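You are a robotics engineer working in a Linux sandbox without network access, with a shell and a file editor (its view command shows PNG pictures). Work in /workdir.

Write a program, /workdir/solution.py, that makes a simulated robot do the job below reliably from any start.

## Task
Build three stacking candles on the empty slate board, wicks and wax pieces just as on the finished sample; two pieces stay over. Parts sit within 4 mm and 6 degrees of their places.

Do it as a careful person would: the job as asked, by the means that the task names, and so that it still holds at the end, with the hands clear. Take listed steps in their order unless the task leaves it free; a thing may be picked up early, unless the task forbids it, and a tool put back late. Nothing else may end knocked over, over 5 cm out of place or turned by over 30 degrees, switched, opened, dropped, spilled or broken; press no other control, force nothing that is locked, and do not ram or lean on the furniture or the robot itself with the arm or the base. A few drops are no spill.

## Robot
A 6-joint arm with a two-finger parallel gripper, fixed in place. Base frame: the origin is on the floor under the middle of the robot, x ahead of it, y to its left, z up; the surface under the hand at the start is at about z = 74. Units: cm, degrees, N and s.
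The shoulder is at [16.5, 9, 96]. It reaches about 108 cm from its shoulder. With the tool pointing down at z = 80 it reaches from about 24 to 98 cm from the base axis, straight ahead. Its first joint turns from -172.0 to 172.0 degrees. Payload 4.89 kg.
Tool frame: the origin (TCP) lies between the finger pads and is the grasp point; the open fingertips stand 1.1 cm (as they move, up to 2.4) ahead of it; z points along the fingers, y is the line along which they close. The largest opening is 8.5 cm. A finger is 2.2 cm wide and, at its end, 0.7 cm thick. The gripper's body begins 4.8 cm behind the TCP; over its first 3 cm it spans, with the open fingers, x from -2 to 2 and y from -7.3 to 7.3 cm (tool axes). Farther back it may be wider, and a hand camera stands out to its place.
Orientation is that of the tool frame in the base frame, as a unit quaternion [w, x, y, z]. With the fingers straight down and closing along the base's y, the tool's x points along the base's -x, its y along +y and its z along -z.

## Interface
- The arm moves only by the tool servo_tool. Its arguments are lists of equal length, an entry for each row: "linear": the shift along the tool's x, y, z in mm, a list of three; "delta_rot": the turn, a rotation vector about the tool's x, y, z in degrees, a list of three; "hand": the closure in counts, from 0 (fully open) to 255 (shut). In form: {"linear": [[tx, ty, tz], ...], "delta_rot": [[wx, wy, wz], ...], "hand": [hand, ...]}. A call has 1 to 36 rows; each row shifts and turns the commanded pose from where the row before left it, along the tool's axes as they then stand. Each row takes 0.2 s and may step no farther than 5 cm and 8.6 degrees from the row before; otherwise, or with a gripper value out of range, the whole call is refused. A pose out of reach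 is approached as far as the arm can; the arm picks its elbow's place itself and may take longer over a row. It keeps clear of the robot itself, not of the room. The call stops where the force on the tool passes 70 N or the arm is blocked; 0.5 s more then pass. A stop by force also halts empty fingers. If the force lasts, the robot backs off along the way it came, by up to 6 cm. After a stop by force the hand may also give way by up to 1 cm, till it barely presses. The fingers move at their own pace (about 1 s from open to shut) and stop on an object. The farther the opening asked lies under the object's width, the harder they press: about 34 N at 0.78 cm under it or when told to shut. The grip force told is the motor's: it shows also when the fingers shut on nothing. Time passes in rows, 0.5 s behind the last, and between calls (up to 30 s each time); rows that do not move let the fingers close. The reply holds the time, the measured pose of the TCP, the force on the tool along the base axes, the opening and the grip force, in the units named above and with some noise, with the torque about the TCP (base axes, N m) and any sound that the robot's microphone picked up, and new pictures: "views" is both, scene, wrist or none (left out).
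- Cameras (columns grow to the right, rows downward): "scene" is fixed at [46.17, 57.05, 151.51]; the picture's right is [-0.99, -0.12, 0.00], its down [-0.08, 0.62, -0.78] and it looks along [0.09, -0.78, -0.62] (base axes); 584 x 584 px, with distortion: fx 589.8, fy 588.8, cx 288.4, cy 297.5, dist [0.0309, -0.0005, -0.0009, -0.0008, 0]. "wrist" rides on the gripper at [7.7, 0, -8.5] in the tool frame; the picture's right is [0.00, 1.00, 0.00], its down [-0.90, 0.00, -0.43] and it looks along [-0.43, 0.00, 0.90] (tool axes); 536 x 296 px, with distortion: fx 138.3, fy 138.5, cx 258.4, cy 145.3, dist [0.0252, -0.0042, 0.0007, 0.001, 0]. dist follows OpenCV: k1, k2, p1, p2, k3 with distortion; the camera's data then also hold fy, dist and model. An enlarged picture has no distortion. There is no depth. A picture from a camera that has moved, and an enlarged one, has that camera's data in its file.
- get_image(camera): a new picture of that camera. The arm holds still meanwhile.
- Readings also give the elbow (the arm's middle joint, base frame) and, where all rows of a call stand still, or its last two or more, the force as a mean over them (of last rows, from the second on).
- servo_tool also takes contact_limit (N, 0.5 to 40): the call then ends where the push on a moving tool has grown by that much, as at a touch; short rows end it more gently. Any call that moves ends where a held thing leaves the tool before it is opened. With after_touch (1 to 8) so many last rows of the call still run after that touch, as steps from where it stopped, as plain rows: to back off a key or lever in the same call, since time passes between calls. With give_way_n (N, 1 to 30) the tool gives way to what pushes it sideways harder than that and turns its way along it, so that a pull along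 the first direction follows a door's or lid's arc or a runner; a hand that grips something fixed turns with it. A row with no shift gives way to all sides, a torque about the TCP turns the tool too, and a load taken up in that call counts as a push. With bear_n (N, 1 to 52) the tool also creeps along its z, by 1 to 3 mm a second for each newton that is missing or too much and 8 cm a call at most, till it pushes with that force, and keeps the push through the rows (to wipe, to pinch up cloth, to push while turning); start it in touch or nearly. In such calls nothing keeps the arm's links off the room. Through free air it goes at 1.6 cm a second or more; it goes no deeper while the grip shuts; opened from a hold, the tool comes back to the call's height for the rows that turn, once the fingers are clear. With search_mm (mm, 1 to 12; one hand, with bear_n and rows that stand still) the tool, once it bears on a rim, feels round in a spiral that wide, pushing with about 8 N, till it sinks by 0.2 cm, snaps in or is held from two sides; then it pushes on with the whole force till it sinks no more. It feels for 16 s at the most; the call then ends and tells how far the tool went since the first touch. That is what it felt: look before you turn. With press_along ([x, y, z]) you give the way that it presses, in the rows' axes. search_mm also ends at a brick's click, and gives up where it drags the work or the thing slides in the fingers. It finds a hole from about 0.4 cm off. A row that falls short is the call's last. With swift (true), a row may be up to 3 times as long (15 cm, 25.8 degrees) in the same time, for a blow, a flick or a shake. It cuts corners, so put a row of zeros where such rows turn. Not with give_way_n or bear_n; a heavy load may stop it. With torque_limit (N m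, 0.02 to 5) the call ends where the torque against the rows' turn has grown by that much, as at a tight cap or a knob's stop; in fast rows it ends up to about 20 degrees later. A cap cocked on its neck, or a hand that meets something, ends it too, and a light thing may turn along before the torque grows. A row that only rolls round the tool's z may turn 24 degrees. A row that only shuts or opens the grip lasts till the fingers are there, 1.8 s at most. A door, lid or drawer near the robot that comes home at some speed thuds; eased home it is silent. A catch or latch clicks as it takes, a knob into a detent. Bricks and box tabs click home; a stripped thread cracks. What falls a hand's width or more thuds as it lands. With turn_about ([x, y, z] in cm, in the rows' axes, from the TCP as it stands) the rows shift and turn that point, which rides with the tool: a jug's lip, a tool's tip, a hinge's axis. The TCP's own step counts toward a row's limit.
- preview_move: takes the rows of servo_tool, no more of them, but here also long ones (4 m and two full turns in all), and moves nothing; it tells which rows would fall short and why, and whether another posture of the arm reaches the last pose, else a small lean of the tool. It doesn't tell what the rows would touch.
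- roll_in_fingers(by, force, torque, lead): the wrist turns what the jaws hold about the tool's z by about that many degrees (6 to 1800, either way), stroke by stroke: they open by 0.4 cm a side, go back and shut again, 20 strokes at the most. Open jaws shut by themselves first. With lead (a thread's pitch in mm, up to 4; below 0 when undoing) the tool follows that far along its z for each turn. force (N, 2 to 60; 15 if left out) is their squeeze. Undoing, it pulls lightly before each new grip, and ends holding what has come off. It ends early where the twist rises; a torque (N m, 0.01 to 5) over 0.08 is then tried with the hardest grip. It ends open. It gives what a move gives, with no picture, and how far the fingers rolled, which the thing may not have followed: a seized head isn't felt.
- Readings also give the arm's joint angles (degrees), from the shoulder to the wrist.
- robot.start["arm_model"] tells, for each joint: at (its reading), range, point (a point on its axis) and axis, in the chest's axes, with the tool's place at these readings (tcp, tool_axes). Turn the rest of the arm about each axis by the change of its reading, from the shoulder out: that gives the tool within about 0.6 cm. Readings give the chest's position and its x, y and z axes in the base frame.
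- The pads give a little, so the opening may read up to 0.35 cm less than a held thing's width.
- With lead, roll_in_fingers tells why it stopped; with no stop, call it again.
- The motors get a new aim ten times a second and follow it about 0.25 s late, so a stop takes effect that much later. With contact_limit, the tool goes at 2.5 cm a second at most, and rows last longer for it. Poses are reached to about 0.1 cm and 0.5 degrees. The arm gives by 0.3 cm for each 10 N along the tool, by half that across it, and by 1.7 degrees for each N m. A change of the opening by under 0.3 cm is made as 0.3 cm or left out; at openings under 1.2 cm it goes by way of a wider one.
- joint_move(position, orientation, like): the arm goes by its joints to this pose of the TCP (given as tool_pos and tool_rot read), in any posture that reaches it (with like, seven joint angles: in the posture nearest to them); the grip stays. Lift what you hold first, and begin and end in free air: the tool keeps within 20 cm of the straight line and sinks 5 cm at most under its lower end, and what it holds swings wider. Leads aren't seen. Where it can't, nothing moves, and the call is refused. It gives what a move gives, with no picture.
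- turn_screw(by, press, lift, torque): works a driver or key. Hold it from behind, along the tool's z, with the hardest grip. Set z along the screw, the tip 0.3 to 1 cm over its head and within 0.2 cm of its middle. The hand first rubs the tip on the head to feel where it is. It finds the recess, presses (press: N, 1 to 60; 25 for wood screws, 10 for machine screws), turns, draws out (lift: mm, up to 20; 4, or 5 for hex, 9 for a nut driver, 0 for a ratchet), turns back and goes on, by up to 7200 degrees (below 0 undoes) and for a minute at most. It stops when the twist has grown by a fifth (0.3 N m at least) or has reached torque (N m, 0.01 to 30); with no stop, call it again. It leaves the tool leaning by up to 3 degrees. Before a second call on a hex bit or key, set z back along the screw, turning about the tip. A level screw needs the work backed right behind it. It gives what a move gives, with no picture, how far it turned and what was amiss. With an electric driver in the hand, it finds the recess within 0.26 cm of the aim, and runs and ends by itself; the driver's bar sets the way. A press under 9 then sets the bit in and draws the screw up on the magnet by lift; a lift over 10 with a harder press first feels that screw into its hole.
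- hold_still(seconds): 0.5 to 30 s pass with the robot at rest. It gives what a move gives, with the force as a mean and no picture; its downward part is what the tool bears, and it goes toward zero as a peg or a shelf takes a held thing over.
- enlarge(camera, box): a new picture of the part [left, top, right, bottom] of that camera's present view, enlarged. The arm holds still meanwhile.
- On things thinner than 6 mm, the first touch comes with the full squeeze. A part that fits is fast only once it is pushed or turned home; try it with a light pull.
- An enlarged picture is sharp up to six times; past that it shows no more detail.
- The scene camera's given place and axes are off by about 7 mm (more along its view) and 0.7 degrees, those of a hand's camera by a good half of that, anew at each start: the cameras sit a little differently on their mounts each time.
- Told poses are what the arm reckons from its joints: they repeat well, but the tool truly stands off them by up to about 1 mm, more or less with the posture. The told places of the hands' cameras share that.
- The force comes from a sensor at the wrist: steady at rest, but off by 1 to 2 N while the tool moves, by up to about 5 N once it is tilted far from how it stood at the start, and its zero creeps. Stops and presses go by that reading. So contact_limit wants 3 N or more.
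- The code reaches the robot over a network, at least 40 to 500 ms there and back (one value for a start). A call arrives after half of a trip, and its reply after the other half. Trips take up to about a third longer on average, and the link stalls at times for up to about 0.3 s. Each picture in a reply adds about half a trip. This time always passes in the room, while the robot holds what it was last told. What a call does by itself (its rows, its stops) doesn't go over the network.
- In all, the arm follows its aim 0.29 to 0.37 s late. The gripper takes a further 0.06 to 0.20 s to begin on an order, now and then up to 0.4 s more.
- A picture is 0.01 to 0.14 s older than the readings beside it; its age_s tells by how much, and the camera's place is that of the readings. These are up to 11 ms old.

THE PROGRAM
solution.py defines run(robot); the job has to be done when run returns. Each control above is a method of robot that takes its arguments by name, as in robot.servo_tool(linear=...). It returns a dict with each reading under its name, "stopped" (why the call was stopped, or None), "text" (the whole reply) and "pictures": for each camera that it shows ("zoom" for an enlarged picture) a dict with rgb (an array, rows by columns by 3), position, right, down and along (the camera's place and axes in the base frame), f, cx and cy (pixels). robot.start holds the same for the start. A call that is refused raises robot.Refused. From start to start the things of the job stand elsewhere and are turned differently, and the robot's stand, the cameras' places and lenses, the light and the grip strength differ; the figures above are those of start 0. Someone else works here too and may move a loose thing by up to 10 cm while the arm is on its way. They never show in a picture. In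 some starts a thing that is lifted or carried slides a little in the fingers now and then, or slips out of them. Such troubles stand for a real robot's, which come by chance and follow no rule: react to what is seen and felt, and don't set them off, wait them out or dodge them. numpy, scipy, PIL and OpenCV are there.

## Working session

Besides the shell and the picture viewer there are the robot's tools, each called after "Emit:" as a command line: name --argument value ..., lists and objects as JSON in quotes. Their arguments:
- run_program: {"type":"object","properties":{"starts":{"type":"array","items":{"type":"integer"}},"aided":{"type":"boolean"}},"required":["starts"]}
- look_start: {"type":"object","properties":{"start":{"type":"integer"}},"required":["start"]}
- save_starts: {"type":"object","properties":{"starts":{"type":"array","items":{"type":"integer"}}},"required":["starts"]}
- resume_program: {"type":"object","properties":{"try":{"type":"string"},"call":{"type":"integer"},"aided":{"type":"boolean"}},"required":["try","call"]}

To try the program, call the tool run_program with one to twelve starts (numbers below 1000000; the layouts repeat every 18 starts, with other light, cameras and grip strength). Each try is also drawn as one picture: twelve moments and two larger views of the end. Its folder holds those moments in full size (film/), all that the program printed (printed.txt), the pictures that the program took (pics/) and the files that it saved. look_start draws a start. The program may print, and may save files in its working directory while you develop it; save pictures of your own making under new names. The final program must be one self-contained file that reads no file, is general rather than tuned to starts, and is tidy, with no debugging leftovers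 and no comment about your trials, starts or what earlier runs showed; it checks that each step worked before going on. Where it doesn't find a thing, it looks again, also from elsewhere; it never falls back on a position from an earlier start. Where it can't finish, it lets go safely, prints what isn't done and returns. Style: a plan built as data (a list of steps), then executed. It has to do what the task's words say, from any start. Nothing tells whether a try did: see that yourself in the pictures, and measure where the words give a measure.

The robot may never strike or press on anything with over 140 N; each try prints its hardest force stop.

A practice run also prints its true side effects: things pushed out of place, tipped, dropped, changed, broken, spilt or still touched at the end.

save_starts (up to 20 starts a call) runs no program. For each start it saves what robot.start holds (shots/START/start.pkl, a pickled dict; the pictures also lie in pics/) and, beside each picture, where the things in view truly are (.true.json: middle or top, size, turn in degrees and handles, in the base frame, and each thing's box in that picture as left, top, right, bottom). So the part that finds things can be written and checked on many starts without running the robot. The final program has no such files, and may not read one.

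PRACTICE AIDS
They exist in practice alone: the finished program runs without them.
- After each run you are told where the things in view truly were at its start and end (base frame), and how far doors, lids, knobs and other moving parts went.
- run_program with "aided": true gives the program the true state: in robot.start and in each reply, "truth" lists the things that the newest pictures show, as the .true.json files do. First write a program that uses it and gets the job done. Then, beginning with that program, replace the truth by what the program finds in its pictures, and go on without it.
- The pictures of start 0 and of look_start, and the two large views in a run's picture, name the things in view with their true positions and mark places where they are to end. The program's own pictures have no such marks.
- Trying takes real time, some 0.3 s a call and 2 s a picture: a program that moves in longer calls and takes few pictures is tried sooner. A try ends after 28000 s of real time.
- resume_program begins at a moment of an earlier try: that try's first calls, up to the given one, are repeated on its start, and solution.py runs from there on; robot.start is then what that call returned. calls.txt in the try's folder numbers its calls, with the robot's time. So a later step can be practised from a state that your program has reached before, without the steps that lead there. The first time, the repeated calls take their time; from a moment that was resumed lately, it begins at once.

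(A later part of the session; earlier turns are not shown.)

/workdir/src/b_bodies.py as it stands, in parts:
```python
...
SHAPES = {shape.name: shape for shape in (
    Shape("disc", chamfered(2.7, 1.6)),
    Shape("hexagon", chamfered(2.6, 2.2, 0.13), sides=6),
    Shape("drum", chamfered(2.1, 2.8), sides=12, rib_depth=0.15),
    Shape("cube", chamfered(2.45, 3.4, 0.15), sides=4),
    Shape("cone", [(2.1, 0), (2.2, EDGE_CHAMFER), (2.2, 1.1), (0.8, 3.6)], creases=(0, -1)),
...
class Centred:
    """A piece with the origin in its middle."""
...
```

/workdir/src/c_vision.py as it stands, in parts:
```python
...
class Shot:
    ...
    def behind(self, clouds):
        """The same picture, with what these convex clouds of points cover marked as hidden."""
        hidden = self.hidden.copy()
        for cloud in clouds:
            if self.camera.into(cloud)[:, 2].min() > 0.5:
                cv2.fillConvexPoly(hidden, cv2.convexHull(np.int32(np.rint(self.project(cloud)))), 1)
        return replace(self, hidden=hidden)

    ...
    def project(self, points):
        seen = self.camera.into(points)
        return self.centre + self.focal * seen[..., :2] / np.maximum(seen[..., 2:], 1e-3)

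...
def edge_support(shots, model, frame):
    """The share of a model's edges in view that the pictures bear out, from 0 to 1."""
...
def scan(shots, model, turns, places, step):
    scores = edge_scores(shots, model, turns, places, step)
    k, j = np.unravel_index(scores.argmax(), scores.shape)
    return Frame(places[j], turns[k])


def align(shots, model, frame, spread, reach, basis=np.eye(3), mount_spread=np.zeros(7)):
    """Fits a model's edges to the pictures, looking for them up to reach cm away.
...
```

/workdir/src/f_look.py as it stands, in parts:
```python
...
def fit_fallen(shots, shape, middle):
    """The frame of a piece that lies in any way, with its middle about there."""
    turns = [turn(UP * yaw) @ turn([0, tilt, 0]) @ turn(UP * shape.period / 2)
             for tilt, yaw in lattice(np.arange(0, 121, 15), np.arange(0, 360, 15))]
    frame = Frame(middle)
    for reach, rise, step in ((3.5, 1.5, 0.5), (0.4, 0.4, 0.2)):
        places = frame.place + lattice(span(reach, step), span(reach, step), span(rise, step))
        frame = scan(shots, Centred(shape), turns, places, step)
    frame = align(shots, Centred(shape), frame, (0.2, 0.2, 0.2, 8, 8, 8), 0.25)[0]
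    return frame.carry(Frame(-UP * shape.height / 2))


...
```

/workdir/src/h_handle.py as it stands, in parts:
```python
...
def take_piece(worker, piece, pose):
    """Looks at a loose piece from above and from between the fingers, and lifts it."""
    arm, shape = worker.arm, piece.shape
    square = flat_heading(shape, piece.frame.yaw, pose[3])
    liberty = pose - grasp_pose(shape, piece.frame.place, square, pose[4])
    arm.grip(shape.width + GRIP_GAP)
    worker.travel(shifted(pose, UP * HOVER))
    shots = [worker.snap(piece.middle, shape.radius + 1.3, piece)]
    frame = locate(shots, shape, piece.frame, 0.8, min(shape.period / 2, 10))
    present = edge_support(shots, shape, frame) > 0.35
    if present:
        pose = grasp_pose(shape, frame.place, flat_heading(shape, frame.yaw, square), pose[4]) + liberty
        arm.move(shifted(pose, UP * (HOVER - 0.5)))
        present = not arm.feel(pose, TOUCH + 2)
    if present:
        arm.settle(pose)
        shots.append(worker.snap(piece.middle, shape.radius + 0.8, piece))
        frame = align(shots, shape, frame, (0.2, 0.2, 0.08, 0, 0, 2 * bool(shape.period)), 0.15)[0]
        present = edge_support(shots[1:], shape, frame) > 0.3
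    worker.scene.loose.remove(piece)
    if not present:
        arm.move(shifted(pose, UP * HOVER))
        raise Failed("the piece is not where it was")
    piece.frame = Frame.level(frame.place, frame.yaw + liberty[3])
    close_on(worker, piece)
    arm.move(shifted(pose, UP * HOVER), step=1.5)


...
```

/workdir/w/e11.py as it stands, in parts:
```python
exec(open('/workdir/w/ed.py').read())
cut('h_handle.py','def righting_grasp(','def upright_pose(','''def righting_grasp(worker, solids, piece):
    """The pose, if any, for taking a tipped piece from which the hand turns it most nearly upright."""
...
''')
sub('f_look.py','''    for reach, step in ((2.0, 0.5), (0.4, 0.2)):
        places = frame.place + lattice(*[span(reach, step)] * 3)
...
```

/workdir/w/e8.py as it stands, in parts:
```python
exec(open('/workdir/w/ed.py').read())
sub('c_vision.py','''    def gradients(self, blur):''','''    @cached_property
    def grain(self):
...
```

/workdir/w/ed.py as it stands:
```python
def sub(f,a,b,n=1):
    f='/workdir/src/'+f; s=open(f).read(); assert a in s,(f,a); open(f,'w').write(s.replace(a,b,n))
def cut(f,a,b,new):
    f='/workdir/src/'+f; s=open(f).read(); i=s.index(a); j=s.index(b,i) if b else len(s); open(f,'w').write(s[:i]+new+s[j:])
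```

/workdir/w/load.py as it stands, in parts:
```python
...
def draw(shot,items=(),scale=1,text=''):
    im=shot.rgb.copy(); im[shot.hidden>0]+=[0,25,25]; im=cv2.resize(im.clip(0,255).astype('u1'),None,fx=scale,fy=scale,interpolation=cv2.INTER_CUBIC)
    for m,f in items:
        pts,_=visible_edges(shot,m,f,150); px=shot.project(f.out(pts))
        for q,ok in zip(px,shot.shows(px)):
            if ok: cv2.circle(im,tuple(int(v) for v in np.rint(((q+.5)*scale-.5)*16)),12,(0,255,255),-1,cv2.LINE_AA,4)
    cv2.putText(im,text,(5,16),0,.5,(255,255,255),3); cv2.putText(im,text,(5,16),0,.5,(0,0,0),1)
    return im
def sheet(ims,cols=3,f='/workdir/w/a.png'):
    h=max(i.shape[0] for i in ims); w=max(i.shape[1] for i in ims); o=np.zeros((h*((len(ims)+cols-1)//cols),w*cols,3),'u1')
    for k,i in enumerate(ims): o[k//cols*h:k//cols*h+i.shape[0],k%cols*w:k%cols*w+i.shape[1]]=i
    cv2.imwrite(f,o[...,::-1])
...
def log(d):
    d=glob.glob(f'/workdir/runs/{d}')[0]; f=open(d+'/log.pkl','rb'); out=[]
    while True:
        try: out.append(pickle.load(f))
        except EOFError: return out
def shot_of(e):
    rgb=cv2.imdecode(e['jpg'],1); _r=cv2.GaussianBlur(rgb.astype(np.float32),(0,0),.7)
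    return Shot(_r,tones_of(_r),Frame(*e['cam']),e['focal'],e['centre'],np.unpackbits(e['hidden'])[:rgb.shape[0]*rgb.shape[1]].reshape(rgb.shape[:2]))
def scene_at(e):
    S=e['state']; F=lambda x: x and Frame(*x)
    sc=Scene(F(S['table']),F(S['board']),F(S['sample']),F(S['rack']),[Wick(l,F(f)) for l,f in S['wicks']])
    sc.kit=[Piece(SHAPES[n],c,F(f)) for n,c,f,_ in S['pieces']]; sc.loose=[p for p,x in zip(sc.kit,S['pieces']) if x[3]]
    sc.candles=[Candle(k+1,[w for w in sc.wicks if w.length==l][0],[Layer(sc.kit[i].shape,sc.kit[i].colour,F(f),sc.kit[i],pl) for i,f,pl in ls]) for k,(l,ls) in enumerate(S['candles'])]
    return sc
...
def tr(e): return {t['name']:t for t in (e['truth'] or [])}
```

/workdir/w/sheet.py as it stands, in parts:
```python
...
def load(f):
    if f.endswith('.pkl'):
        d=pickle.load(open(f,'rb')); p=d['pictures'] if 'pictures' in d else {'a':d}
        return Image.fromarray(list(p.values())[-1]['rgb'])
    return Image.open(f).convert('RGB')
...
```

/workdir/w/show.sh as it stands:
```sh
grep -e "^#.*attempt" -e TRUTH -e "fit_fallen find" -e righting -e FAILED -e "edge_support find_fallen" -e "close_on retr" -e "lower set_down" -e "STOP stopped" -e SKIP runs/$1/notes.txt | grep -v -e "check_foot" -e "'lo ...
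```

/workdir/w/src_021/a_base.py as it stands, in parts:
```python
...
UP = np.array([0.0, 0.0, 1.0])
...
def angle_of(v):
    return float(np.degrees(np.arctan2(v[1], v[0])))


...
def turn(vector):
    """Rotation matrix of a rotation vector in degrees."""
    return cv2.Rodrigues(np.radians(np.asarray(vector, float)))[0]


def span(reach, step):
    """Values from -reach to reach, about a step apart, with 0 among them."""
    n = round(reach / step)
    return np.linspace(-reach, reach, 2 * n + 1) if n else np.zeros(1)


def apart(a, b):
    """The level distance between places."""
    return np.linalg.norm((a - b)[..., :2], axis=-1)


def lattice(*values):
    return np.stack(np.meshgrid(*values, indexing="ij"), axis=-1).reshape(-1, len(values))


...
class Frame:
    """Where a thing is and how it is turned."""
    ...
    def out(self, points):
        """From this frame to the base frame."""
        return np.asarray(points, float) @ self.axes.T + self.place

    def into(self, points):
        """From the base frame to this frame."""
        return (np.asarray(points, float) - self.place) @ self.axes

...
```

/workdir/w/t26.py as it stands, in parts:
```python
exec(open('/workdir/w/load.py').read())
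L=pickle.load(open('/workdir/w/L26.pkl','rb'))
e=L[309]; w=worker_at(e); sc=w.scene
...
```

Emit:
run_program --starts '[2]' --aided true

```text
start 2: the program ran to its end; ended at 2642 s after 1297 calls; force stops 0; side effects: none; picture: runs/028_start2/film.png
truly, at the start (base frame, cm): slate candle board middle [51.0, -43.8, 75.2], turned -136.0 degrees; short wooden wick middle [64.7, -30.0, 81.9], turned -141.0 degrees; blue wax disc middle [33.3, -57.6, 74.8], turned -19.0 degrees; cream wax cube middle [47.8, -20.0, 75.7], turned -60.0 degrees; red ribbed wax drum middle [55.2, -55.4, 75.4], turned -77.0 degrees; yellow wax cone middle [20.4, -53.1, 75.8], turned 73.0 degrees; long wooden wick middle [68.0, -33.4, 84.7], turned -141.0 degrees; green wax cube middle [73.9, -15.0, 75.7], turned -35.0 degrees; cream wax ball middle [17.6, -68.2, 75.9], turned -135.0 degrees; yellow ribbed wax drum middle [37.8, -41.5, 75.4], turned -34.0 degrees; blue wax cube middle [77.2, -29.8, 75.7], turned -70.0 degrees; pink wax ball middle [44.0, -27.5, 75.9], turned -149.0 degrees; medium wooden wick middle [61.6, -26.1, 83.2], turned -141.0 degrees; purple ribbed wax drum middle [27.6, -40.6, 75.4], turned 116.0 degrees; yellow wax disc middle [71.2, -0.4, 74.8], turned 133.0 degrees; green wax ball middle [56.2, -13.4, 75.9], turned -134.0 degrees
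truly, at the end (base frame, cm): slate candle board middle [51.0, -43.8, 75.2], turned -136.0 degrees; blue wax disc middle [57.8, -37.1, 77.2], turned -21.0 degrees; cream wax cube middle [57.8, -37.1, 79.7], turned -91.0 degrees; red ribbed wax drum middle [57.9, -37.2, 82.8], turned -107.0 degrees; yellow wax cone middle [57.9, -37.1, 86.0], turned 11.0 degrees; long wooden wick middle [50.9, -43.3, 84.8], turned -143.0 degrees; green wax cube middle [51.0, -43.7, 78.1], turned -1.0 degrees; cream wax ball middle [80.2, -6.6, 76.2], turned 67.0 degrees; yellow ribbed wax drum middle [37.8, -41.5, 75.4], turned -34.0 degrees; blue wax cube middle [77.2, -29.8, 75.7], turned -70.0 degrees; pink wax ball middle [44.0, -27.5, 75.9], turned -149.0 degrees; medium wooden wick middle [44.1, -50.2, 83.3], turned -143.0 degrees; yellow wax disc middle [44.0, -50.2, 80.0], turned 133.0 degrees; green wax ball middle [44.1, -50.3, 82.7], turned 149.0 degrees; cream wax hexagon middle [44.0, -50.3, 85.7], turned -136.0 degrees; red wax cone middle [44.1, -50.2, 88.6], turned 38.0 degrees
Trouble with 'put the cube, piece 2, on candle 1': the piece is not where it was.
Trouble with 'put the cube, piece 2, on candle 1': dropped for practice.
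Trouble with 'put the drum, piece 3, on candle 1': the piece is not where it was.
Trouble with 'put the drum, piece 3, on candle 1': the piece is not where it was.
Trouble with 'put the drum, piece 3, on candle 1': dropped for practice.
Trouble with 'put the cone, piece 4, on candle 1': dropped for practice.
Trouble with 'put the ball, piece 2, on candle 2': dropped for practice.
Trouble with 'put the ball, piece 2, on candle 2': the fallen piece does not stand upright yet.
Trouble with 'put the ball, piece 2, on candle 2': there is no clear place to look from.
Trouble with 'put the ball, piece 2, on candle 2': there is no clear place to look from.
Trouble with 'put the ball, piece 2, on candle 2': the fallen piece does not stand upright yet.
Trouble with 'put the ball, piece 2, on candle 2': there is no clear place to look from.
skip put the ball, piece 2, on candle 2
Trouble with 'put the ball, piece 3, on candle 3': dropped for practice.
The three candles are built.
```

```bash
cd /workdir; bash w/show.sh 028_start2 | head -100
```

```text
    lower set_down short 0.31
  FAILED the piece is not where it was ['thread', 'take_piece']
#270 t=453 put the cube, piece 2, on candle 1 (attempt 1)
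    TRUTH side [ 0.39  0.03 -0.42] cream wax cube [13.5, -78.9, 75.7] yaw -72.0 tilt 90
  FAILED dropped for practice ['thread', 'slip_on']
#312 t=540 put the cube, piece 2, on candle 1 (attempt 2)
    fit_fallen find_fallen cube middle [ 43.   -45.58  76.8 ] axis [ 0.66 -0.7   0.27] tilt 74
    edge_support find_fallen cube 0.29
    fit_fallen find_fallen cube middle [ 13.4  -78.84  75.66] axis [0.95 0.31 0.  ] tilt 90
    edge_support find_fallen cube 0.79
    righting_grasp retrieve [ 12.71 -79.07  76.74  18.    33.  ]
    close_on retrieve width 3.44 pose [ 12.75 -79.07  76.77  17.98  33.05]
    lower set_down short 0.33
  FAILED the piece is not where it was ['thread', 'take_piece']
#432 t=804 put the drum, piece 3, on candle 1 (attempt 1)
  FAILED the piece is not where it was ['thread', 'take_piece']
#466 t=865 put the drum, piece 3, on candle 1 (attempt 2)
    TRUTH side [ 0.74 -0.34 -0.4 ] red ribbed wax drum [11.7, -80.0, 76.1] yaw -51.0 tilt 90
  FAILED dropped for practice ['thread', 'slip_on']
#508 t=950 put the drum, piece 3, on candle 1 (attempt 3)
    fit_fallen find_fallen drum middle [ 11.68 -79.92  76.04] axis [-0.77 -0.64 -0.01] tilt 91
    edge_support find_fallen drum 0.69
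    righting_grasp retrieve [  12.44  -79.28   77.06 -140.06   33.  ]
    close_on retrieve width 4.12 pose [  12.44  -79.28   77.1  -140.36   32.85]
    lower set_down short 0.23
    TRUTH side [ 0.54  0.11 -0.65] yellow wax cone [78.4, 0.3, 75.6] yaw -43.0 tilt 119
  FAILED dropped for practice ['thread', 'slip_on']
#633 t=1218 put the cone, piece 4, on candle 1 (attempt 1)
    fit_fallen find_fallen cone middle [ 47.95 -39.84  79.85] axis [ 0.67 -0.7   0.25] tilt 76
    edge_support find_fallen cone 0.34
    fit_fallen find_fallen cone middle [78.42  0.24 75.45] axis [-0.55 -0.68 -0.49] tilt 119
    edge_support find_fallen cone 0.89
    righting_grasp retrieve [77.95 -0.34 76.44 51.29 44.  ]
    close_on retrieve width 4.28 pose [78.01 -0.33 76.4  51.52 44.07]
    lower set_down short 0.64
    TRUTH side [ 0.47 -0.01 -0.46] cream wax ball [79.3, 0.2, 76.1] yaw 115.0 tilt 84
  FAILED dropped for practice ['thread', 'slip_on']
#796 t=1559 put the ball, piece 2, on candle 2 (attempt 1)
    fit_fallen find_fallen ball middle [79.2   0.2  76.07] axis [ 0.27 -0.94  0.2 ] tilt 79
    edge_support find_fallen ball 0.66
    righting_grasp retrieve [ 79.37  -0.41  77.05 105.82  33.  ]
    close_on retrieve width 4.16 pose [ 79.38  -0.48  77.06 105.56  32.9 ]
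    lower set_down short 0.40
  FAILED the fallen piece does not stand upright yet ['thread', 'retrieve']
#869 t=1727 put the ball, piece 2, on candle 2 (attempt 2)
    fit_fallen find_fallen ball middle [ 55.89 -34.4   76.74] axis [ 0.62 -0.64  0.46] tilt 63
    edge_support find_fallen ball 0.29
  FAILED there is no clear place to look
#913 t=1827 put the ball, piece 2, on candle 2 (attempt 3)
    fit_fallen find_fallen ball middle [ 42.23 -47.01  77.5 ] axis [-0.66  0.68 -0.32] tilt 108
    edge_support find_fallen ball 0.19
  FAILED there is no clear place to look
#953 t=1919 put the ball, piece 2, on candle 2 (attempt 4)
    fit_fallen find_fallen ball middle [ 43.42 -47.38  79.3 ] axis [ 0.44 -0.53  0.72] tilt 44
    edge_support find_fallen ball 0.26
    fit_fallen find_fallen ball middle [79.94 -4.29 76.09] axis [-0.93 -0.26 -0.26] tilt 105
    edge_support find_fallen ball 0.62
    righting_grasp retrieve [  80.36   -4.17   77.17 -164.31   22.  ]
    close_on retrieve width 4.37 pose [  80.39   -4.14   77.17 -164.3    22.01]
    lower set_down short 0.45
  FAILED the fallen piece does not stand upright yet ['thread', 'retrieve']
#1027 t=2086 put the ball, piece 2, on candle 2 (attempt 5)
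    fit_fallen find_fallen ball middle [ 43.61 -48.71  77.46] axis [-0.4   0.76 -0.51] tilt 121
    edge_support find_fallen ball 0.39
  FAILED there is no clear place to look
SKIP put the ball, piece 2, on candle 2
    TRUTH side [-0.03  0.51 -0.48] green wax ball [13.9, -78.7, 76.1] yaw 109.0 tilt 84
  FAILED dropped for practice ['thread', 'slip_on']
#1149 t=2347 put the ball, piece 3, on candle 3 (attempt 1)
    fit_fallen find_fallen ball middle [ 13.81 -78.64  75.99] axis [ 0.95  0.29 -0.1 ] tilt 96
    edge_support find_fallen ball 0.87
    righting_grasp retrieve [ 13.2  -78.82  76.97  16.77  33.  ]
    close_on retrieve width 4.24 pose [ 13.18 -78.78  76.89  17.13  32.71]
    lower set_down short 0.26
```

```bash
cd /workdir; grep -B4 "FAILED the piece is not where" runs/028_start2/notes.txt | cut -c1-120; grep "fit_fallen find.*ball" runs/028_start2/notes.txt | cut -c1-130; cat > w/t25.py <<'E'
exec(open('/workdir/w/load.py').read())
import re
N=open('/workdir/runs/028_start2/notes.txt').read().split('\n')
bad=[int(re.search(r'pic (\d+)',N[i-1]).group(1)) for i,l in enumerate(N) if 'FAILED the piece is not where' in l]
ball=[int(re.search(r'pic (\d+)',l).group(1)) for l in N if 'fit_fallen find' in l and 'ball middle [79' in l]
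want=bad+[b+k for b in ball for k in (-1,0)]
f=open('/workdir/runs/028_start2/log.pkl','rb'); L={}
while True:
    try: e=pickle.load(f)
    except EOFError: break
    if e['n'] in want or 'find_fallen' in e['by']: L[e['n']]=e
pickle.dump(L,open('/workdir/w/L28.pkl','wb'))
ims=[]
for n in want:
    e=L[n]; sc=scene_at(e); p=min(sc.loose,key=lambda p:apart(p.middle,e['target'])); ims.append(draw(shot_of(e),[(p.shape,p.frame)] if n in bad else [],text=str(n)))
    print(n,p.shape.name,p.frame.place,[(k,t['centre'],t.get('yaw'),t.get('tilt')) for k,t in tr(e).items() if apart(np.array(t['centre']),e['target'])<11])
sheet(ims,2)
E
python w/t25.py
```

```text
    misfit_of thread pic 107 0.23
#247 t=410 put the cube, piece 2, on candle 1 
    locate take_piece pic 108 cube [-0.77 -0.15  0.  ] rot [ 0.   0.  -8.6]
    edge_support take_piece pic 108 cube 0.14
  FAILED the piece is not where it was ['thread', 'take_piece']
--
    locate take_piece pic 161 drum [ 0.01 -0.02  0.  ] rot [0.  0.  0.5]
    edge_support take_piece pic 161 drum 0.78
    align take_piece pic 162 drum [-0.01  0.    0.01] rot [ 0.  0. -0.]
    edge_support take_piece pic 162 drum 0.25
  FAILED the piece is not where it was ['thread', 'take_piece']
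--
    locate take_piece pic 174 drum [ 0.01 -0.    0.  ] rot [ 0.   0.  -0.1]
    edge_support take_piece pic 174 drum 0.79
    align take_piece pic 175 drum [-0. -0.  0.] rot [0. 0. 0.]
    edge_support take_piece pic 175 drum 0.24
  FAILED the piece is not where it was ['thread', 'take_piece']
    fit_fallen find_fallen pic 305 ball middle [79.2   0.2  76.07] from [79.27 -0.09 75.9 ] axis [ 0.27 -0.94  0.2 ] tilt 79 hue [
    fit_fallen find_fallen pic 333 ball middle [ 55.89 -34.4   76.74] from [ 57.55 -32.2   78.3 ] axis [ 0.62 -0.64  0.46] tilt 63
    fit_fallen find_fallen pic 354 ball middle [ 42.23 -47.01  77.5 ] from [ 44.95 -44.78  78.3 ] axis [-0.66  0.68 -0.32] tilt 10
    fit_fallen find_fallen pic 372 ball middle [ 43.42 -47.38  79.3 ] from [ 44.95 -44.78  78.3 ] axis [ 0.44 -0.53  0.72] tilt 44
    fit_fallen find_fallen pic 374 ball middle [79.94 -4.29 76.09] from [80.52 -3.81 75.9 ] axis [-0.93 -0.26 -0.26] tilt 105 hue 
    fit_fallen find_fallen pic 400 ball middle [ 43.61 -48.71  77.46] from [ 44.95 -44.78  78.3 ] axis [-0.4   0.76 -0.51] tilt 12
    fit_fallen find_fallen pic 440 ball middle [ 13.81 -78.64  75.99] from [ 13.82 -78.34  75.9 ] axis [ 0.95  0.29 -0.1 ] tilt 96
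108 cube [ 47.75 -19.97  74.  ] [('cream wax cube', [56.7, -21.4, 75.7], -56.0, 0), ('red ribbed wax drum', [51.4, -29.7, 75.4], -60.0, 0), ('pink wax ball', [44.0, -27.5, 75.9], -149.0, 0), ('green wax ball', [56.2, -13.4, 75.9], -134.0, 0)]
162 drum [ 51.32 -29.68  74.  ] [('short wooden wick', [57.7, -37.0, 82.0], -144.0, 2), ('blue wax disc', [57.8, -37.1, 77.2], -21.0, 0), ('cream wax cube', [57.8, -37.1, 79.7], -91.0, 0), ('red ribbed wax drum', [51.4, -29.7, 75.4], -60.0, 0), ('pink wax ball', [44.0, -27.5, 75.9], -149.0, 0)]
175 drum [ 51.33 -29.7   74.  ] [('short wooden wick', [57.7, -37.0, 82.0], -144.0, 2), ('blue wax disc', [57.8, -37.1, 77.2], -21.0, 0), ('cream wax cube', [57.8, -37.1, 79.7], -91.0, 0), ('red ribbed wax drum', [51.4, -29.7, 75.4], -60.0, 0), ('pink wax ball', [44.0, -27.5, 75.9], -149.0, 0)]
304 disc [71.07 -0.42 74.  ] [('cream wax ball', [79.3, 0.2, 76.1], 115.0, 84), ('yellow wax disc', [71.2, -0.4, 74.8], 133.0, 0)]
305 disc [71.07 -0.42 74.  ] [('cream wax ball', [79.3, 0.2, 76.1], 115.0, 84), ('yellow wax disc', [71.2, -0.4, 74.8], 133.0, 0)]
373 disc [71.07 -0.42 74.  ] [('cream wax ball', [80.0, -4.3, 76.2], 61.0, 96), ('yellow wax disc', [71.2, -0.4, 74.8], 133.0, 0)]
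374 disc [71.07 -0.42 74.  ] [('cream wax ball', [80.0, -4.3, 76.2], 61.0, 96), ('yellow wax disc', [71.2, -0.4, 74.8], 133.0, 0)]
```

View /workdir/w/a.png

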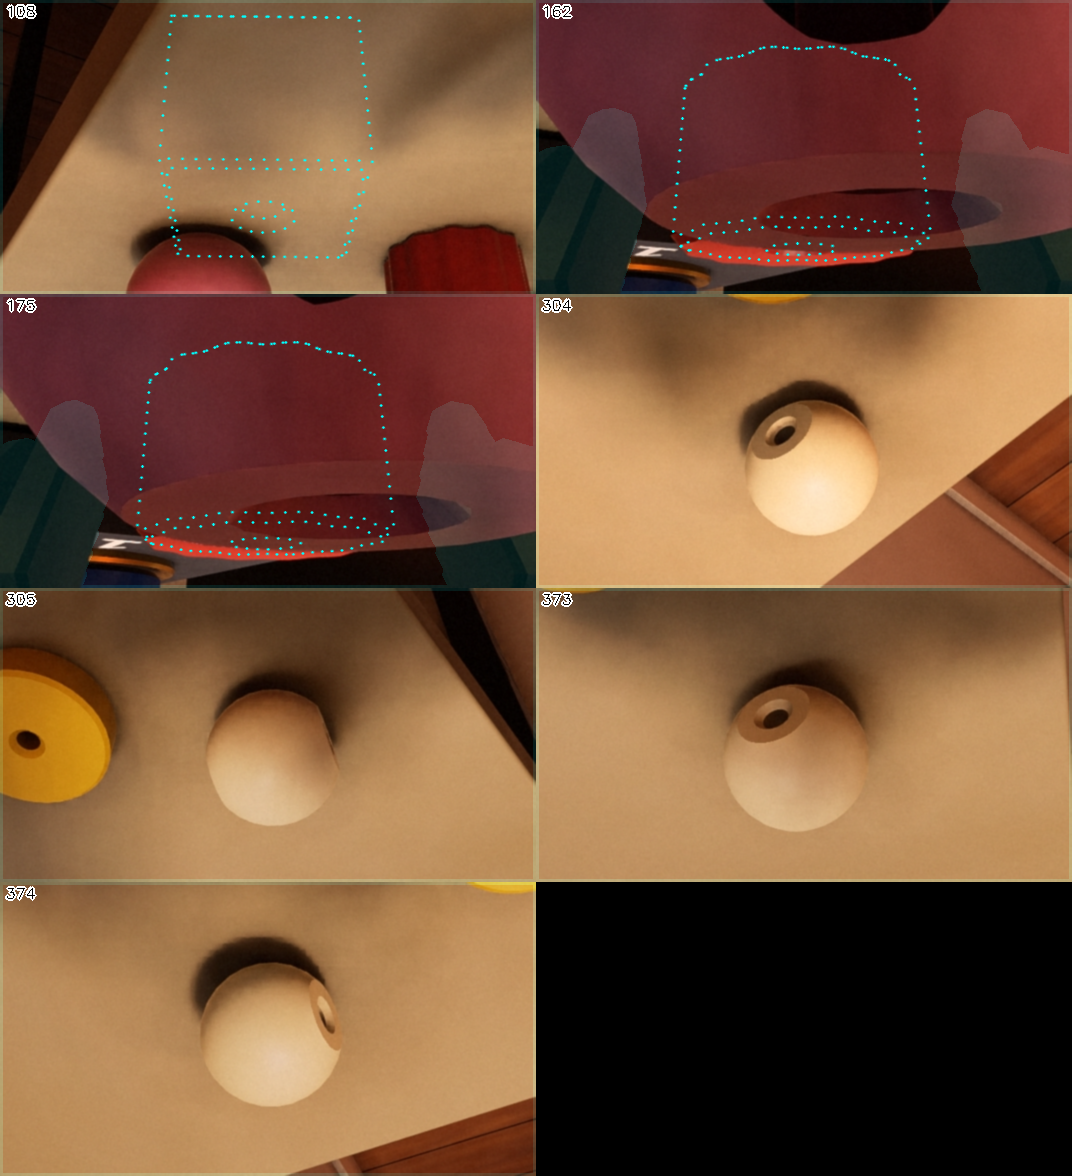

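```bash
cd /workdir; cat > w/e12.py <<'E'
exec(open('/workdir/w/ed.py').read())
sub('c_vision.py','''            if self.camera.into(cloud)[:, 2].min() > 0.5:
                cv2.fillConvexPoly(hidden, cv2.convexHull(np.int32(np.rint(self.project(cloud)))), 1)
''','''            pixels = self.project(cloud[self.camera.into(cloud)[:, 2] > 0.3])
            if len(pixels):
                cv2.fillConvexPoly(hidden, cv2.convexHull(np.int32(np.rint(pixels))), 1)
''')
sub('h_handle.py','present = edge_support(shots[1:], shape, frame) > 0.3','present = edge_support(shots, shape, frame) > 0.35')
cut('f_look.py','    turns = [turn(UP * yaw) @ turn([0, tilt','    frame = align(shots, Centred','''    frame = Frame(middle)
    for reach, rise, step, angle in ((3.5, 1.5, 0.5, 15), (0.4, 0.4, 0.2, 7.5)):
        turns = [turn(UP * yaw) @ turn([0, tilt, 0]) @ turn(UP * shape.period / 2)
                 for tilt, yaw in lattice(np.arange(0, 121, angle), np.arange(0, 360, angle))]
        places = frame.place + lattice(span(reach, step), span(reach, step), span(rise, step))
        frame = scan(shots, Centred(shape), turns, places, step)
''')
E
python w/e12.py; cat > w/t28.py <<'E'
exec(open('/workdir/w/load.py').read())
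L=pickle.load(open('/workdir/w/L28.pkl','rb')); K=pickle.load(open('/workdir/w/L26.pkl','rb'))
for n,name in ((305,'ball'),(374,'ball'),(440,'ball')):
    shots=[shot_of(L[n-1]),shot_of(L[n])]; t=time.time(); f=fit_fallen(shots,SHAPES[name],L[n]['target'])
    print(n,f.out(UP*1.9),'%.0f %.0f'%(angle_of(f.axes[:,2]),f.tilt),'%.2f'%edge_support(shots,SHAPES[name],f),[(t['centre'],t.get('yaw'),t.get('tilt')) for k,t in tr(L[n]).items() if apart(np.array(t['centre']),L[n]['target'])<3],'%.0fs'%(time.time()-t))
E
python w/t28.py
```

```text
305 [79.23  0.18 76.05] -154 85 0.79 [([79.3, 0.2, 76.1], 115.0, 84)] 29s
374 [79.94 -4.29 76.09] -164 105 0.62 [([80.0, -4.3, 76.2], 61.0, 96)] 31s
440 [ 13.81 -78.64  75.99] 17 96 0.87 [([13.9, -78.7, 76.1], 109.0, 84)] 32s
```

```bash
cd /workdir; ls; wc -l src/*; cat w/build.sh; cat src/a_base.py src/b_bodies.py
```

```text
__pycache__
pics
runs
shots
solution.py
src
start0
w
  153 src/a_base.py
  164 src/b_bodies.py
  353 src/c_vision.py
  153 src/d_arm.py
  239 src/e_scene.py
  263 src/f_look.py
   86 src/g_sample.py
  287 src/h_handle.py
  304 src/i_steps.py
  121 src/j_plan.py
 2123 total
#!/bin/bash
cd /workdir; python - "$@" <<'P'
import glob,sys
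parts=[open(f).read().strip('\n') for f in sorted(glob.glob('src/[a-z]_*.py'))+sys.argv[1:]]
open('solution.py','w').write('\n\n\n'.join(parts)+'\n')
P
python -m py_compile solution.py; wc -l solution.py
"""Builds three stacking candles on the empty slate board, just as on the finished sample.

The hand camera finds the table and the things on it, is calibrated on the board and reads the
sample. From that a list of steps is made and carried out. The hand works leaning, so that a wick
passes beside the gripper and each piece can be carried all the way down to its seat.

Units are cm, degrees and N, in the base frame. A hand pose is the array [x, y, z, heading, lean]:
the place of the TCP, the direction that the fingers lean towards, and their angle from plumb.
"""
import heapq
import itertools
from contextlib import suppress
from dataclasses import dataclass, field, replace
from functools import cached_property
from typing import Callable

import cv2
import numpy as np
from scipy.optimize import linear_sum_assignment
from scipy.spatial.transform import Rotation

# The workplace and the kit.
TABLE_Z = 74.0
TABLE_SIZE = (116.3, 39.8)
SILL_DEPTH, SILL_UNDER, SILL_TOP = 9.2, 23.7, 26.6
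WINDOW_DEPTH = 5.0
BOARD_SIZE = (29.0, 10.4, 2.4)
SOCKET_PITCH, SOCKET_DEPTH, NUMBER_OFFSET = 9.5, 1.55, 4.3
SAUCER_RADIUS, SAUCER_RISE = 3.19, 0.15
RACK_SIZE = (14.2, 4.9, 3.0)
RACK_PITCH, RACK_DEPTH = 5.0, 2.2
WICK_RADIUS, WICK_TIP, WICK_TAPER, WICK_LENGTHS = 0.3, 0.16, 0.35, (14.1, 16.7, 19.9)
WICK_SURPLUS = 2.7  # by how much a wick is longer than its stack of pieces
HEIGHT_STEP = 0.2  # the heights of all pieces are multiples of this
TURN_STEP = 15.0  # the sample's turns are read to the nearest multiple of this
SPARE_PIECES = 2
PLACE_LIMIT, TURN_LIMIT = 0.4, 6.0  # how far a piece may be off
HOLE_RADIUS, HOLE_CHAMFER, EDGE_CHAMFER = 0.385, 0.2, 0.11

# The robot.
UPPER_ARM, FOREARM, WRIST_SIDE, WRIST_LINK, WRIST_TO_TCP = 42.5, 39.2, 13.3, 10.0, 24.2
SWING_LIMIT = 108.0  # where the first joint would take the arm into the robot's body
FULL_OPENING, COUNTS_PER_CM = 8.5, 30.0
FINGER_WIDTH, MAX_ROWS = 2.2, 36
MOUNT_SPREAD = (0.4, 0.4, 0.4, 0.5, 0.5, 0.5, 0.008)  # the camera's place, turn and focal length

UP = np.array([0.0, 0.0, 1.0])


class Failed(Exception):
    """A step did not work out."""


# ---------------------------------------------------------------------------------- geometry

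def unit(v):
    return v / np.maximum(np.linalg.norm(v, axis=-1, keepdims=True), 1e-9)


def direction(angle):
    """Level unit vector(s) at this angle from the base's x."""
    a = np.radians(angle)
    return np.stack([np.cos(a), np.sin(a), np.zeros_like(a)], axis=-1)


def angle_of(v):
    return float(np.degrees(np.arctan2(v[1], v[0])))


def wrap(angle, period=360.0):
    return (angle + period / 2) % period - period / 2


def turn(vector):
    """Rotation matrix of a rotation vector in degrees."""
    return cv2.Rodrigues(np.radians(np.asarray(vector, float)))[0]


def span(reach, step):
    """Values from -reach to reach, about a step apart, with 0 among them."""
    n = round(reach / step)
    return np.linspace(-reach, reach, 2 * n + 1) if n else np.zeros(1)


def apart(a, b):
    """The level distance between places."""
    return np.linalg.norm((a - b)[..., :2], axis=-1)


def lattice(*values):
    return np.stack(np.meshgrid(*values, indexing="ij"), axis=-1).reshape(-1, len(values))


@dataclass
class Frame:
    """Where a thing is and how it is turned."""
    place: np.ndarray
    axes: np.ndarray = field(default_factory=lambda: np.eye(3))

    @staticmethod
    def level(place, yaw):
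        return Frame(np.asarray(place, float), turn(UP * yaw))

    @property
    def yaw(self):
        return angle_of(self.axes[:, 0])

    @property
    def tilt(self):
        return float(np.degrees(np.arccos(np.clip(self.axes[2, 2], -1, 1))))

    def out(self, points):
        """From this frame to the base frame."""
        return np.asarray(points, float) @ self.axes.T + self.place

    def into(self, points):
        """From the base frame to this frame."""
        return (np.asarray(points, float) - self.place) @ self.axes

    def carry(self, inner):
        return Frame(self.out(inner.place), self.axes @ inner.axes)

    def relative(self, outer):
        return Frame(self.into(outer.place), self.axes.T @ outer.axes)


def tool_frame(pose):
    ahead, lean = direction(pose[3]), np.radians(pose[4])
    x = -ahead * np.cos(lean) - UP * np.sin(lean)
    z = ahead * np.sin(lean) - UP * np.cos(lean)
    return Frame(np.array(pose[:3], float), np.stack([x, np.cross(z, x), z], axis=1))


def hand_pose(place, heading, lean):
    return np.array([*place, heading, lean], float)


def putting(spot, target, heading, lean):
    """The hand pose that puts this spot of the tool frame at the target."""
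    return hand_pose(target - tool_frame([0, 0, 0, heading, lean]).out(spot), heading, lean)


def shifted(pose, shift):
    return pose + np.array([*shift, 0.0, 0.0])


def between(start, end, step, turn_step):
    """The poses on the straight way from one pose to another, without the first."""
    change = end - start
    count = max(np.linalg.norm(change[:3]) / step, np.linalg.norm(change[3:]) / turn_step, 1)
    return np.linspace(start, end, int(np.ceil(count)) + 1)[1:]


# ---------------------------------------------------------------------------- models of things
# A model tells which of its edges a camera sees, as line segments in the model's own frame.

def loop(points):
    return np.stack([points, np.roll(points, -1, axis=0)], axis=1)


def circle(radius, z, count=36):
    return direction(np.arange(count) * 360 / count) * radius + UP * z


def silhouette(points, eye):
    """The outline of a convex cloud of points."""
    sight = unit(points.mean(axis=0) - eye)
    across = np.linalg.svd(sight[None])[2][1:]
    flat = (points - eye) @ across.T / ((points - eye) @ sight)[:, None]
    return loop(points[cv2.convexHull(flat.astype(np.float32), returnPoints=False)[:, 0]])


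class Shape:
    """A wax piece: rings (radius, height) around a hole, with the origin under its middle."""

    def __init__(self, name, profile, sides=0, rib_depth=0.0, creases=(0, 1, 2, 3)):
        self.name, self.profile, self.sides, self.creases = name, profile, sides, creases
        self.radius, self.height = np.max(profile, axis=0)
        self.period = 360 / sides if sides else 0.0
        self.width = 2 * self.radius * np.cos(np.radians(self.period / 2))
        self.top_radius = profile[-1][0]
        self.waist = np.mean([z for r, z in profile if r == self.radius])
        self.prism = bool(sides) and not rib_depth
        self.reversible = np.isclose(profile[0][0], self.top_radius)
        angles = np.linspace(0, 360, sides if self.prism else 72, endpoint=False)
        dent = rib_depth * (1 - np.cos(np.radians(angles * sides))) / 2
        self.rings = np.array([direction(angles) * (r - dent)[:, None] + UP * z for r, z in profile])

    @cached_property
    def faces(self):
        """Outward normals of the bands of faces: the bottom, those between rings, the top."""
        around = np.roll(self.rings, -1, axis=1) - self.rings
        bands = np.cross(around[:-1], np.diff(self.rings, axis=0))
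        cap = np.broadcast_to(UP, (1, *bands.shape[1:]))
        return np.concatenate([-cap, bands, cap])

    def skin(self, with_top):
        """Points and normals around the middle of its side, and on its top."""
        around = circle(1.0, 0)
        radius = np.interp(self.height / 2, *np.transpose(self.profile)[::-1])
        side = around * radius * self.width / (2 * self.radius) + UP * self.height / 2
        top = circle(max(0.6 * self.top_radius, 0.75), self.height)[:len(around) * with_top]
        return np.concatenate([side, top]), np.concatenate([around, np.tile(UP, (len(top), 1))])

    def outline(self, eye):
        hull = silhouette(self.rings.reshape(-1, 3), eye)
        if self.prism or not self.sides:
            return hull
        found = [hull[abs(hull[:, 0, 2] - hull[:, 1, 2]) > 1]]
        for ring, outward in ((self.rings[1], -1), (self.rings[2], 1)):
            sight = eye - ring
            found.append(loop(ring)[((ring * sight)[:, :2].sum(-1) > 0) != (sight[:, 2] * outward > 0)])
        return np.concatenate(found)

    def edges(self, eye):
        found = [self.outline(eye)]
        for k in self.creases:
            sight = eye - self.rings[k]
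            k %= len(self.rings)
            found.append(loop(self.rings[k])[((self.faces[k:k + 2] * sight).sum(-1) > 0).all(0)])
        if self.prism:
            facing = (self.faces[2] * (eye - self.rings[1])).sum(-1) > 0
            found.append(self.rings[1:3].swapaxes(0, 1)[facing & np.roll(facing, 1)])
        for z, outward in ((0.0, -1), (self.height, 1)):
            rise = (eye[2] - z) * outward
            if rise > 0:
                throat = circle(HOLE_RADIUS, z - outward * HOLE_CHAMFER)
                at_mouth = throat + (eye - throat) * HOLE_CHAMFER / (rise + HOLE_CHAMFER)
                visible = np.linalg.norm(at_mouth[:, :2], axis=1) < HOLE_RADIUS + HOLE_CHAMFER
                found += [loop(circle(HOLE_RADIUS + HOLE_CHAMFER, z)), loop(throat)[visible]]
        return np.concatenate(found)


def chamfered(radius, height, inset=EDGE_CHAMFER):
    return [(radius - inset, 0), (radius, EDGE_CHAMFER),
            (radius, height - EDGE_CHAMFER), (radius - inset, height)]


SHAPES = {shape.name: shape for shape in (
    Shape("disc", chamfered(2.7, 1.6)),
    Shape("hexagon", chamfered(2.6, 2.2, 0.13), sides=6),
    Shape("drum", chamfered(2.1, 2.8), sides=12, rib_depth=0.15),
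    Shape("cube", chamfered(2.45, 3.4, 0.15), sides=4),
    Shape("cone", [(2.1, 0), (2.2, EDGE_CHAMFER), (2.2, 1.1), (0.8, 3.6)], creases=(0, -1)),
    Shape("ball", [(2.2 * np.cos(a), 1.9 + 2.2 * np.sin(a))
                   for a in np.linspace(-1, 1, 15) * np.arcsin(1.9 / 2.2)], creases=(0, -1)))}


@dataclass
class Stacked:
    """A piece between others: only the edges of its near side show."""
    shape: Shape

    def edges(self, eye):
        edges = self.shape.edges(eye)
        middles = edges.mean(axis=1)[:, :2]
        return edges[(middles @ unit(eye[:2]) > -0.7) & (np.linalg.norm(middles, axis=1) > 0.7)]


@dataclass
class Centred:
    """A piece with the origin in its middle."""
    shape: Shape

    def edges(self, eye):
        half = UP * self.shape.height / 2
        return self.shape.edges(eye + half) - half


@dataclass
class Stick:
    """The stretch between two heights of a wick, which is tapered at both ends."""
    length: float
    low: float
    high: float

    def edges(self, eye):
        profile = [0, WICK_TAPER, self.length - WICK_TAPER, self.length]
        heights = np.clip(profile, self.low, self.high)
        radii = np.interp(heights, profile, [WICK_TIP, WICK_RADIUS, WICK_RADIUS, WICK_TIP])
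        outline = silhouette(np.concatenate([circle(r, z) for r, z in zip(radii, heights)]), eye)
        z = outline[:, :, 2]
        return outline[(z[:, 0] != z[:, 1]) | (z[:, 0] == 0) | (z[:, 0] == self.length)]


@dataclass
class Lines:
    """Edges that show from wherever the camera looks, and the outline of a body, if it has one."""
    segments: np.ndarray
    body: np.ndarray = None

    def edges(self, eye):
        if self.body is None:
            return self.segments
        outline = silhouette(self.body, eye)
        return np.concatenate([self.segments, outline[outline[:, :, 2].min(axis=1) < -1]])


def rectangle(length, width, z=0.0):
    corners = np.array([[-1, 1, 0], [-1, -1, 0], [1, -1, 0], [1, 1, 0]]) * [length / 2, width / 2, 0]
    return loop(corners + UP * z)


def block(size, top=0.0):
    return np.concatenate([rectangle(*size[:2], z)[:, 0] for z in (top, -size[2])])


# Table, boards and rack have their origin in the middle of their top and x along their length.
# The table's y points to the wall; a board's numbers are on its -y side and count along x.
SOCKETS = np.outer([-1, 0, 1], [SOCKET_PITCH, 0, 0])
RACK_HOLES = np.outer([-1, 0, 1], [RACK_PITCH, 0, 0])
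TABLE_EDGES = Lines(rectangle(*TABLE_SIZE)[:3])
RACK_EDGES = Lines(rectangle(*RACK_SIZE[:2]), block(RACK_SIZE))
SAUCERS = Lines(np.concatenate([loop(circle(SAUCER_RADIUS, 0, 72) + s) for s in SOCKETS]))
BOARD_EDGES = Lines(np.concatenate([SAUCERS.segments, rectangle(*BOARD_SIZE[:2], -SAUCER_RISE)]),
                    block(BOARD_SIZE, -SAUCER_RISE))
STANDS = {"board": BOARD_EDGES, "sample": BOARD_EDGES, "rack": RACK_EDGES}
```

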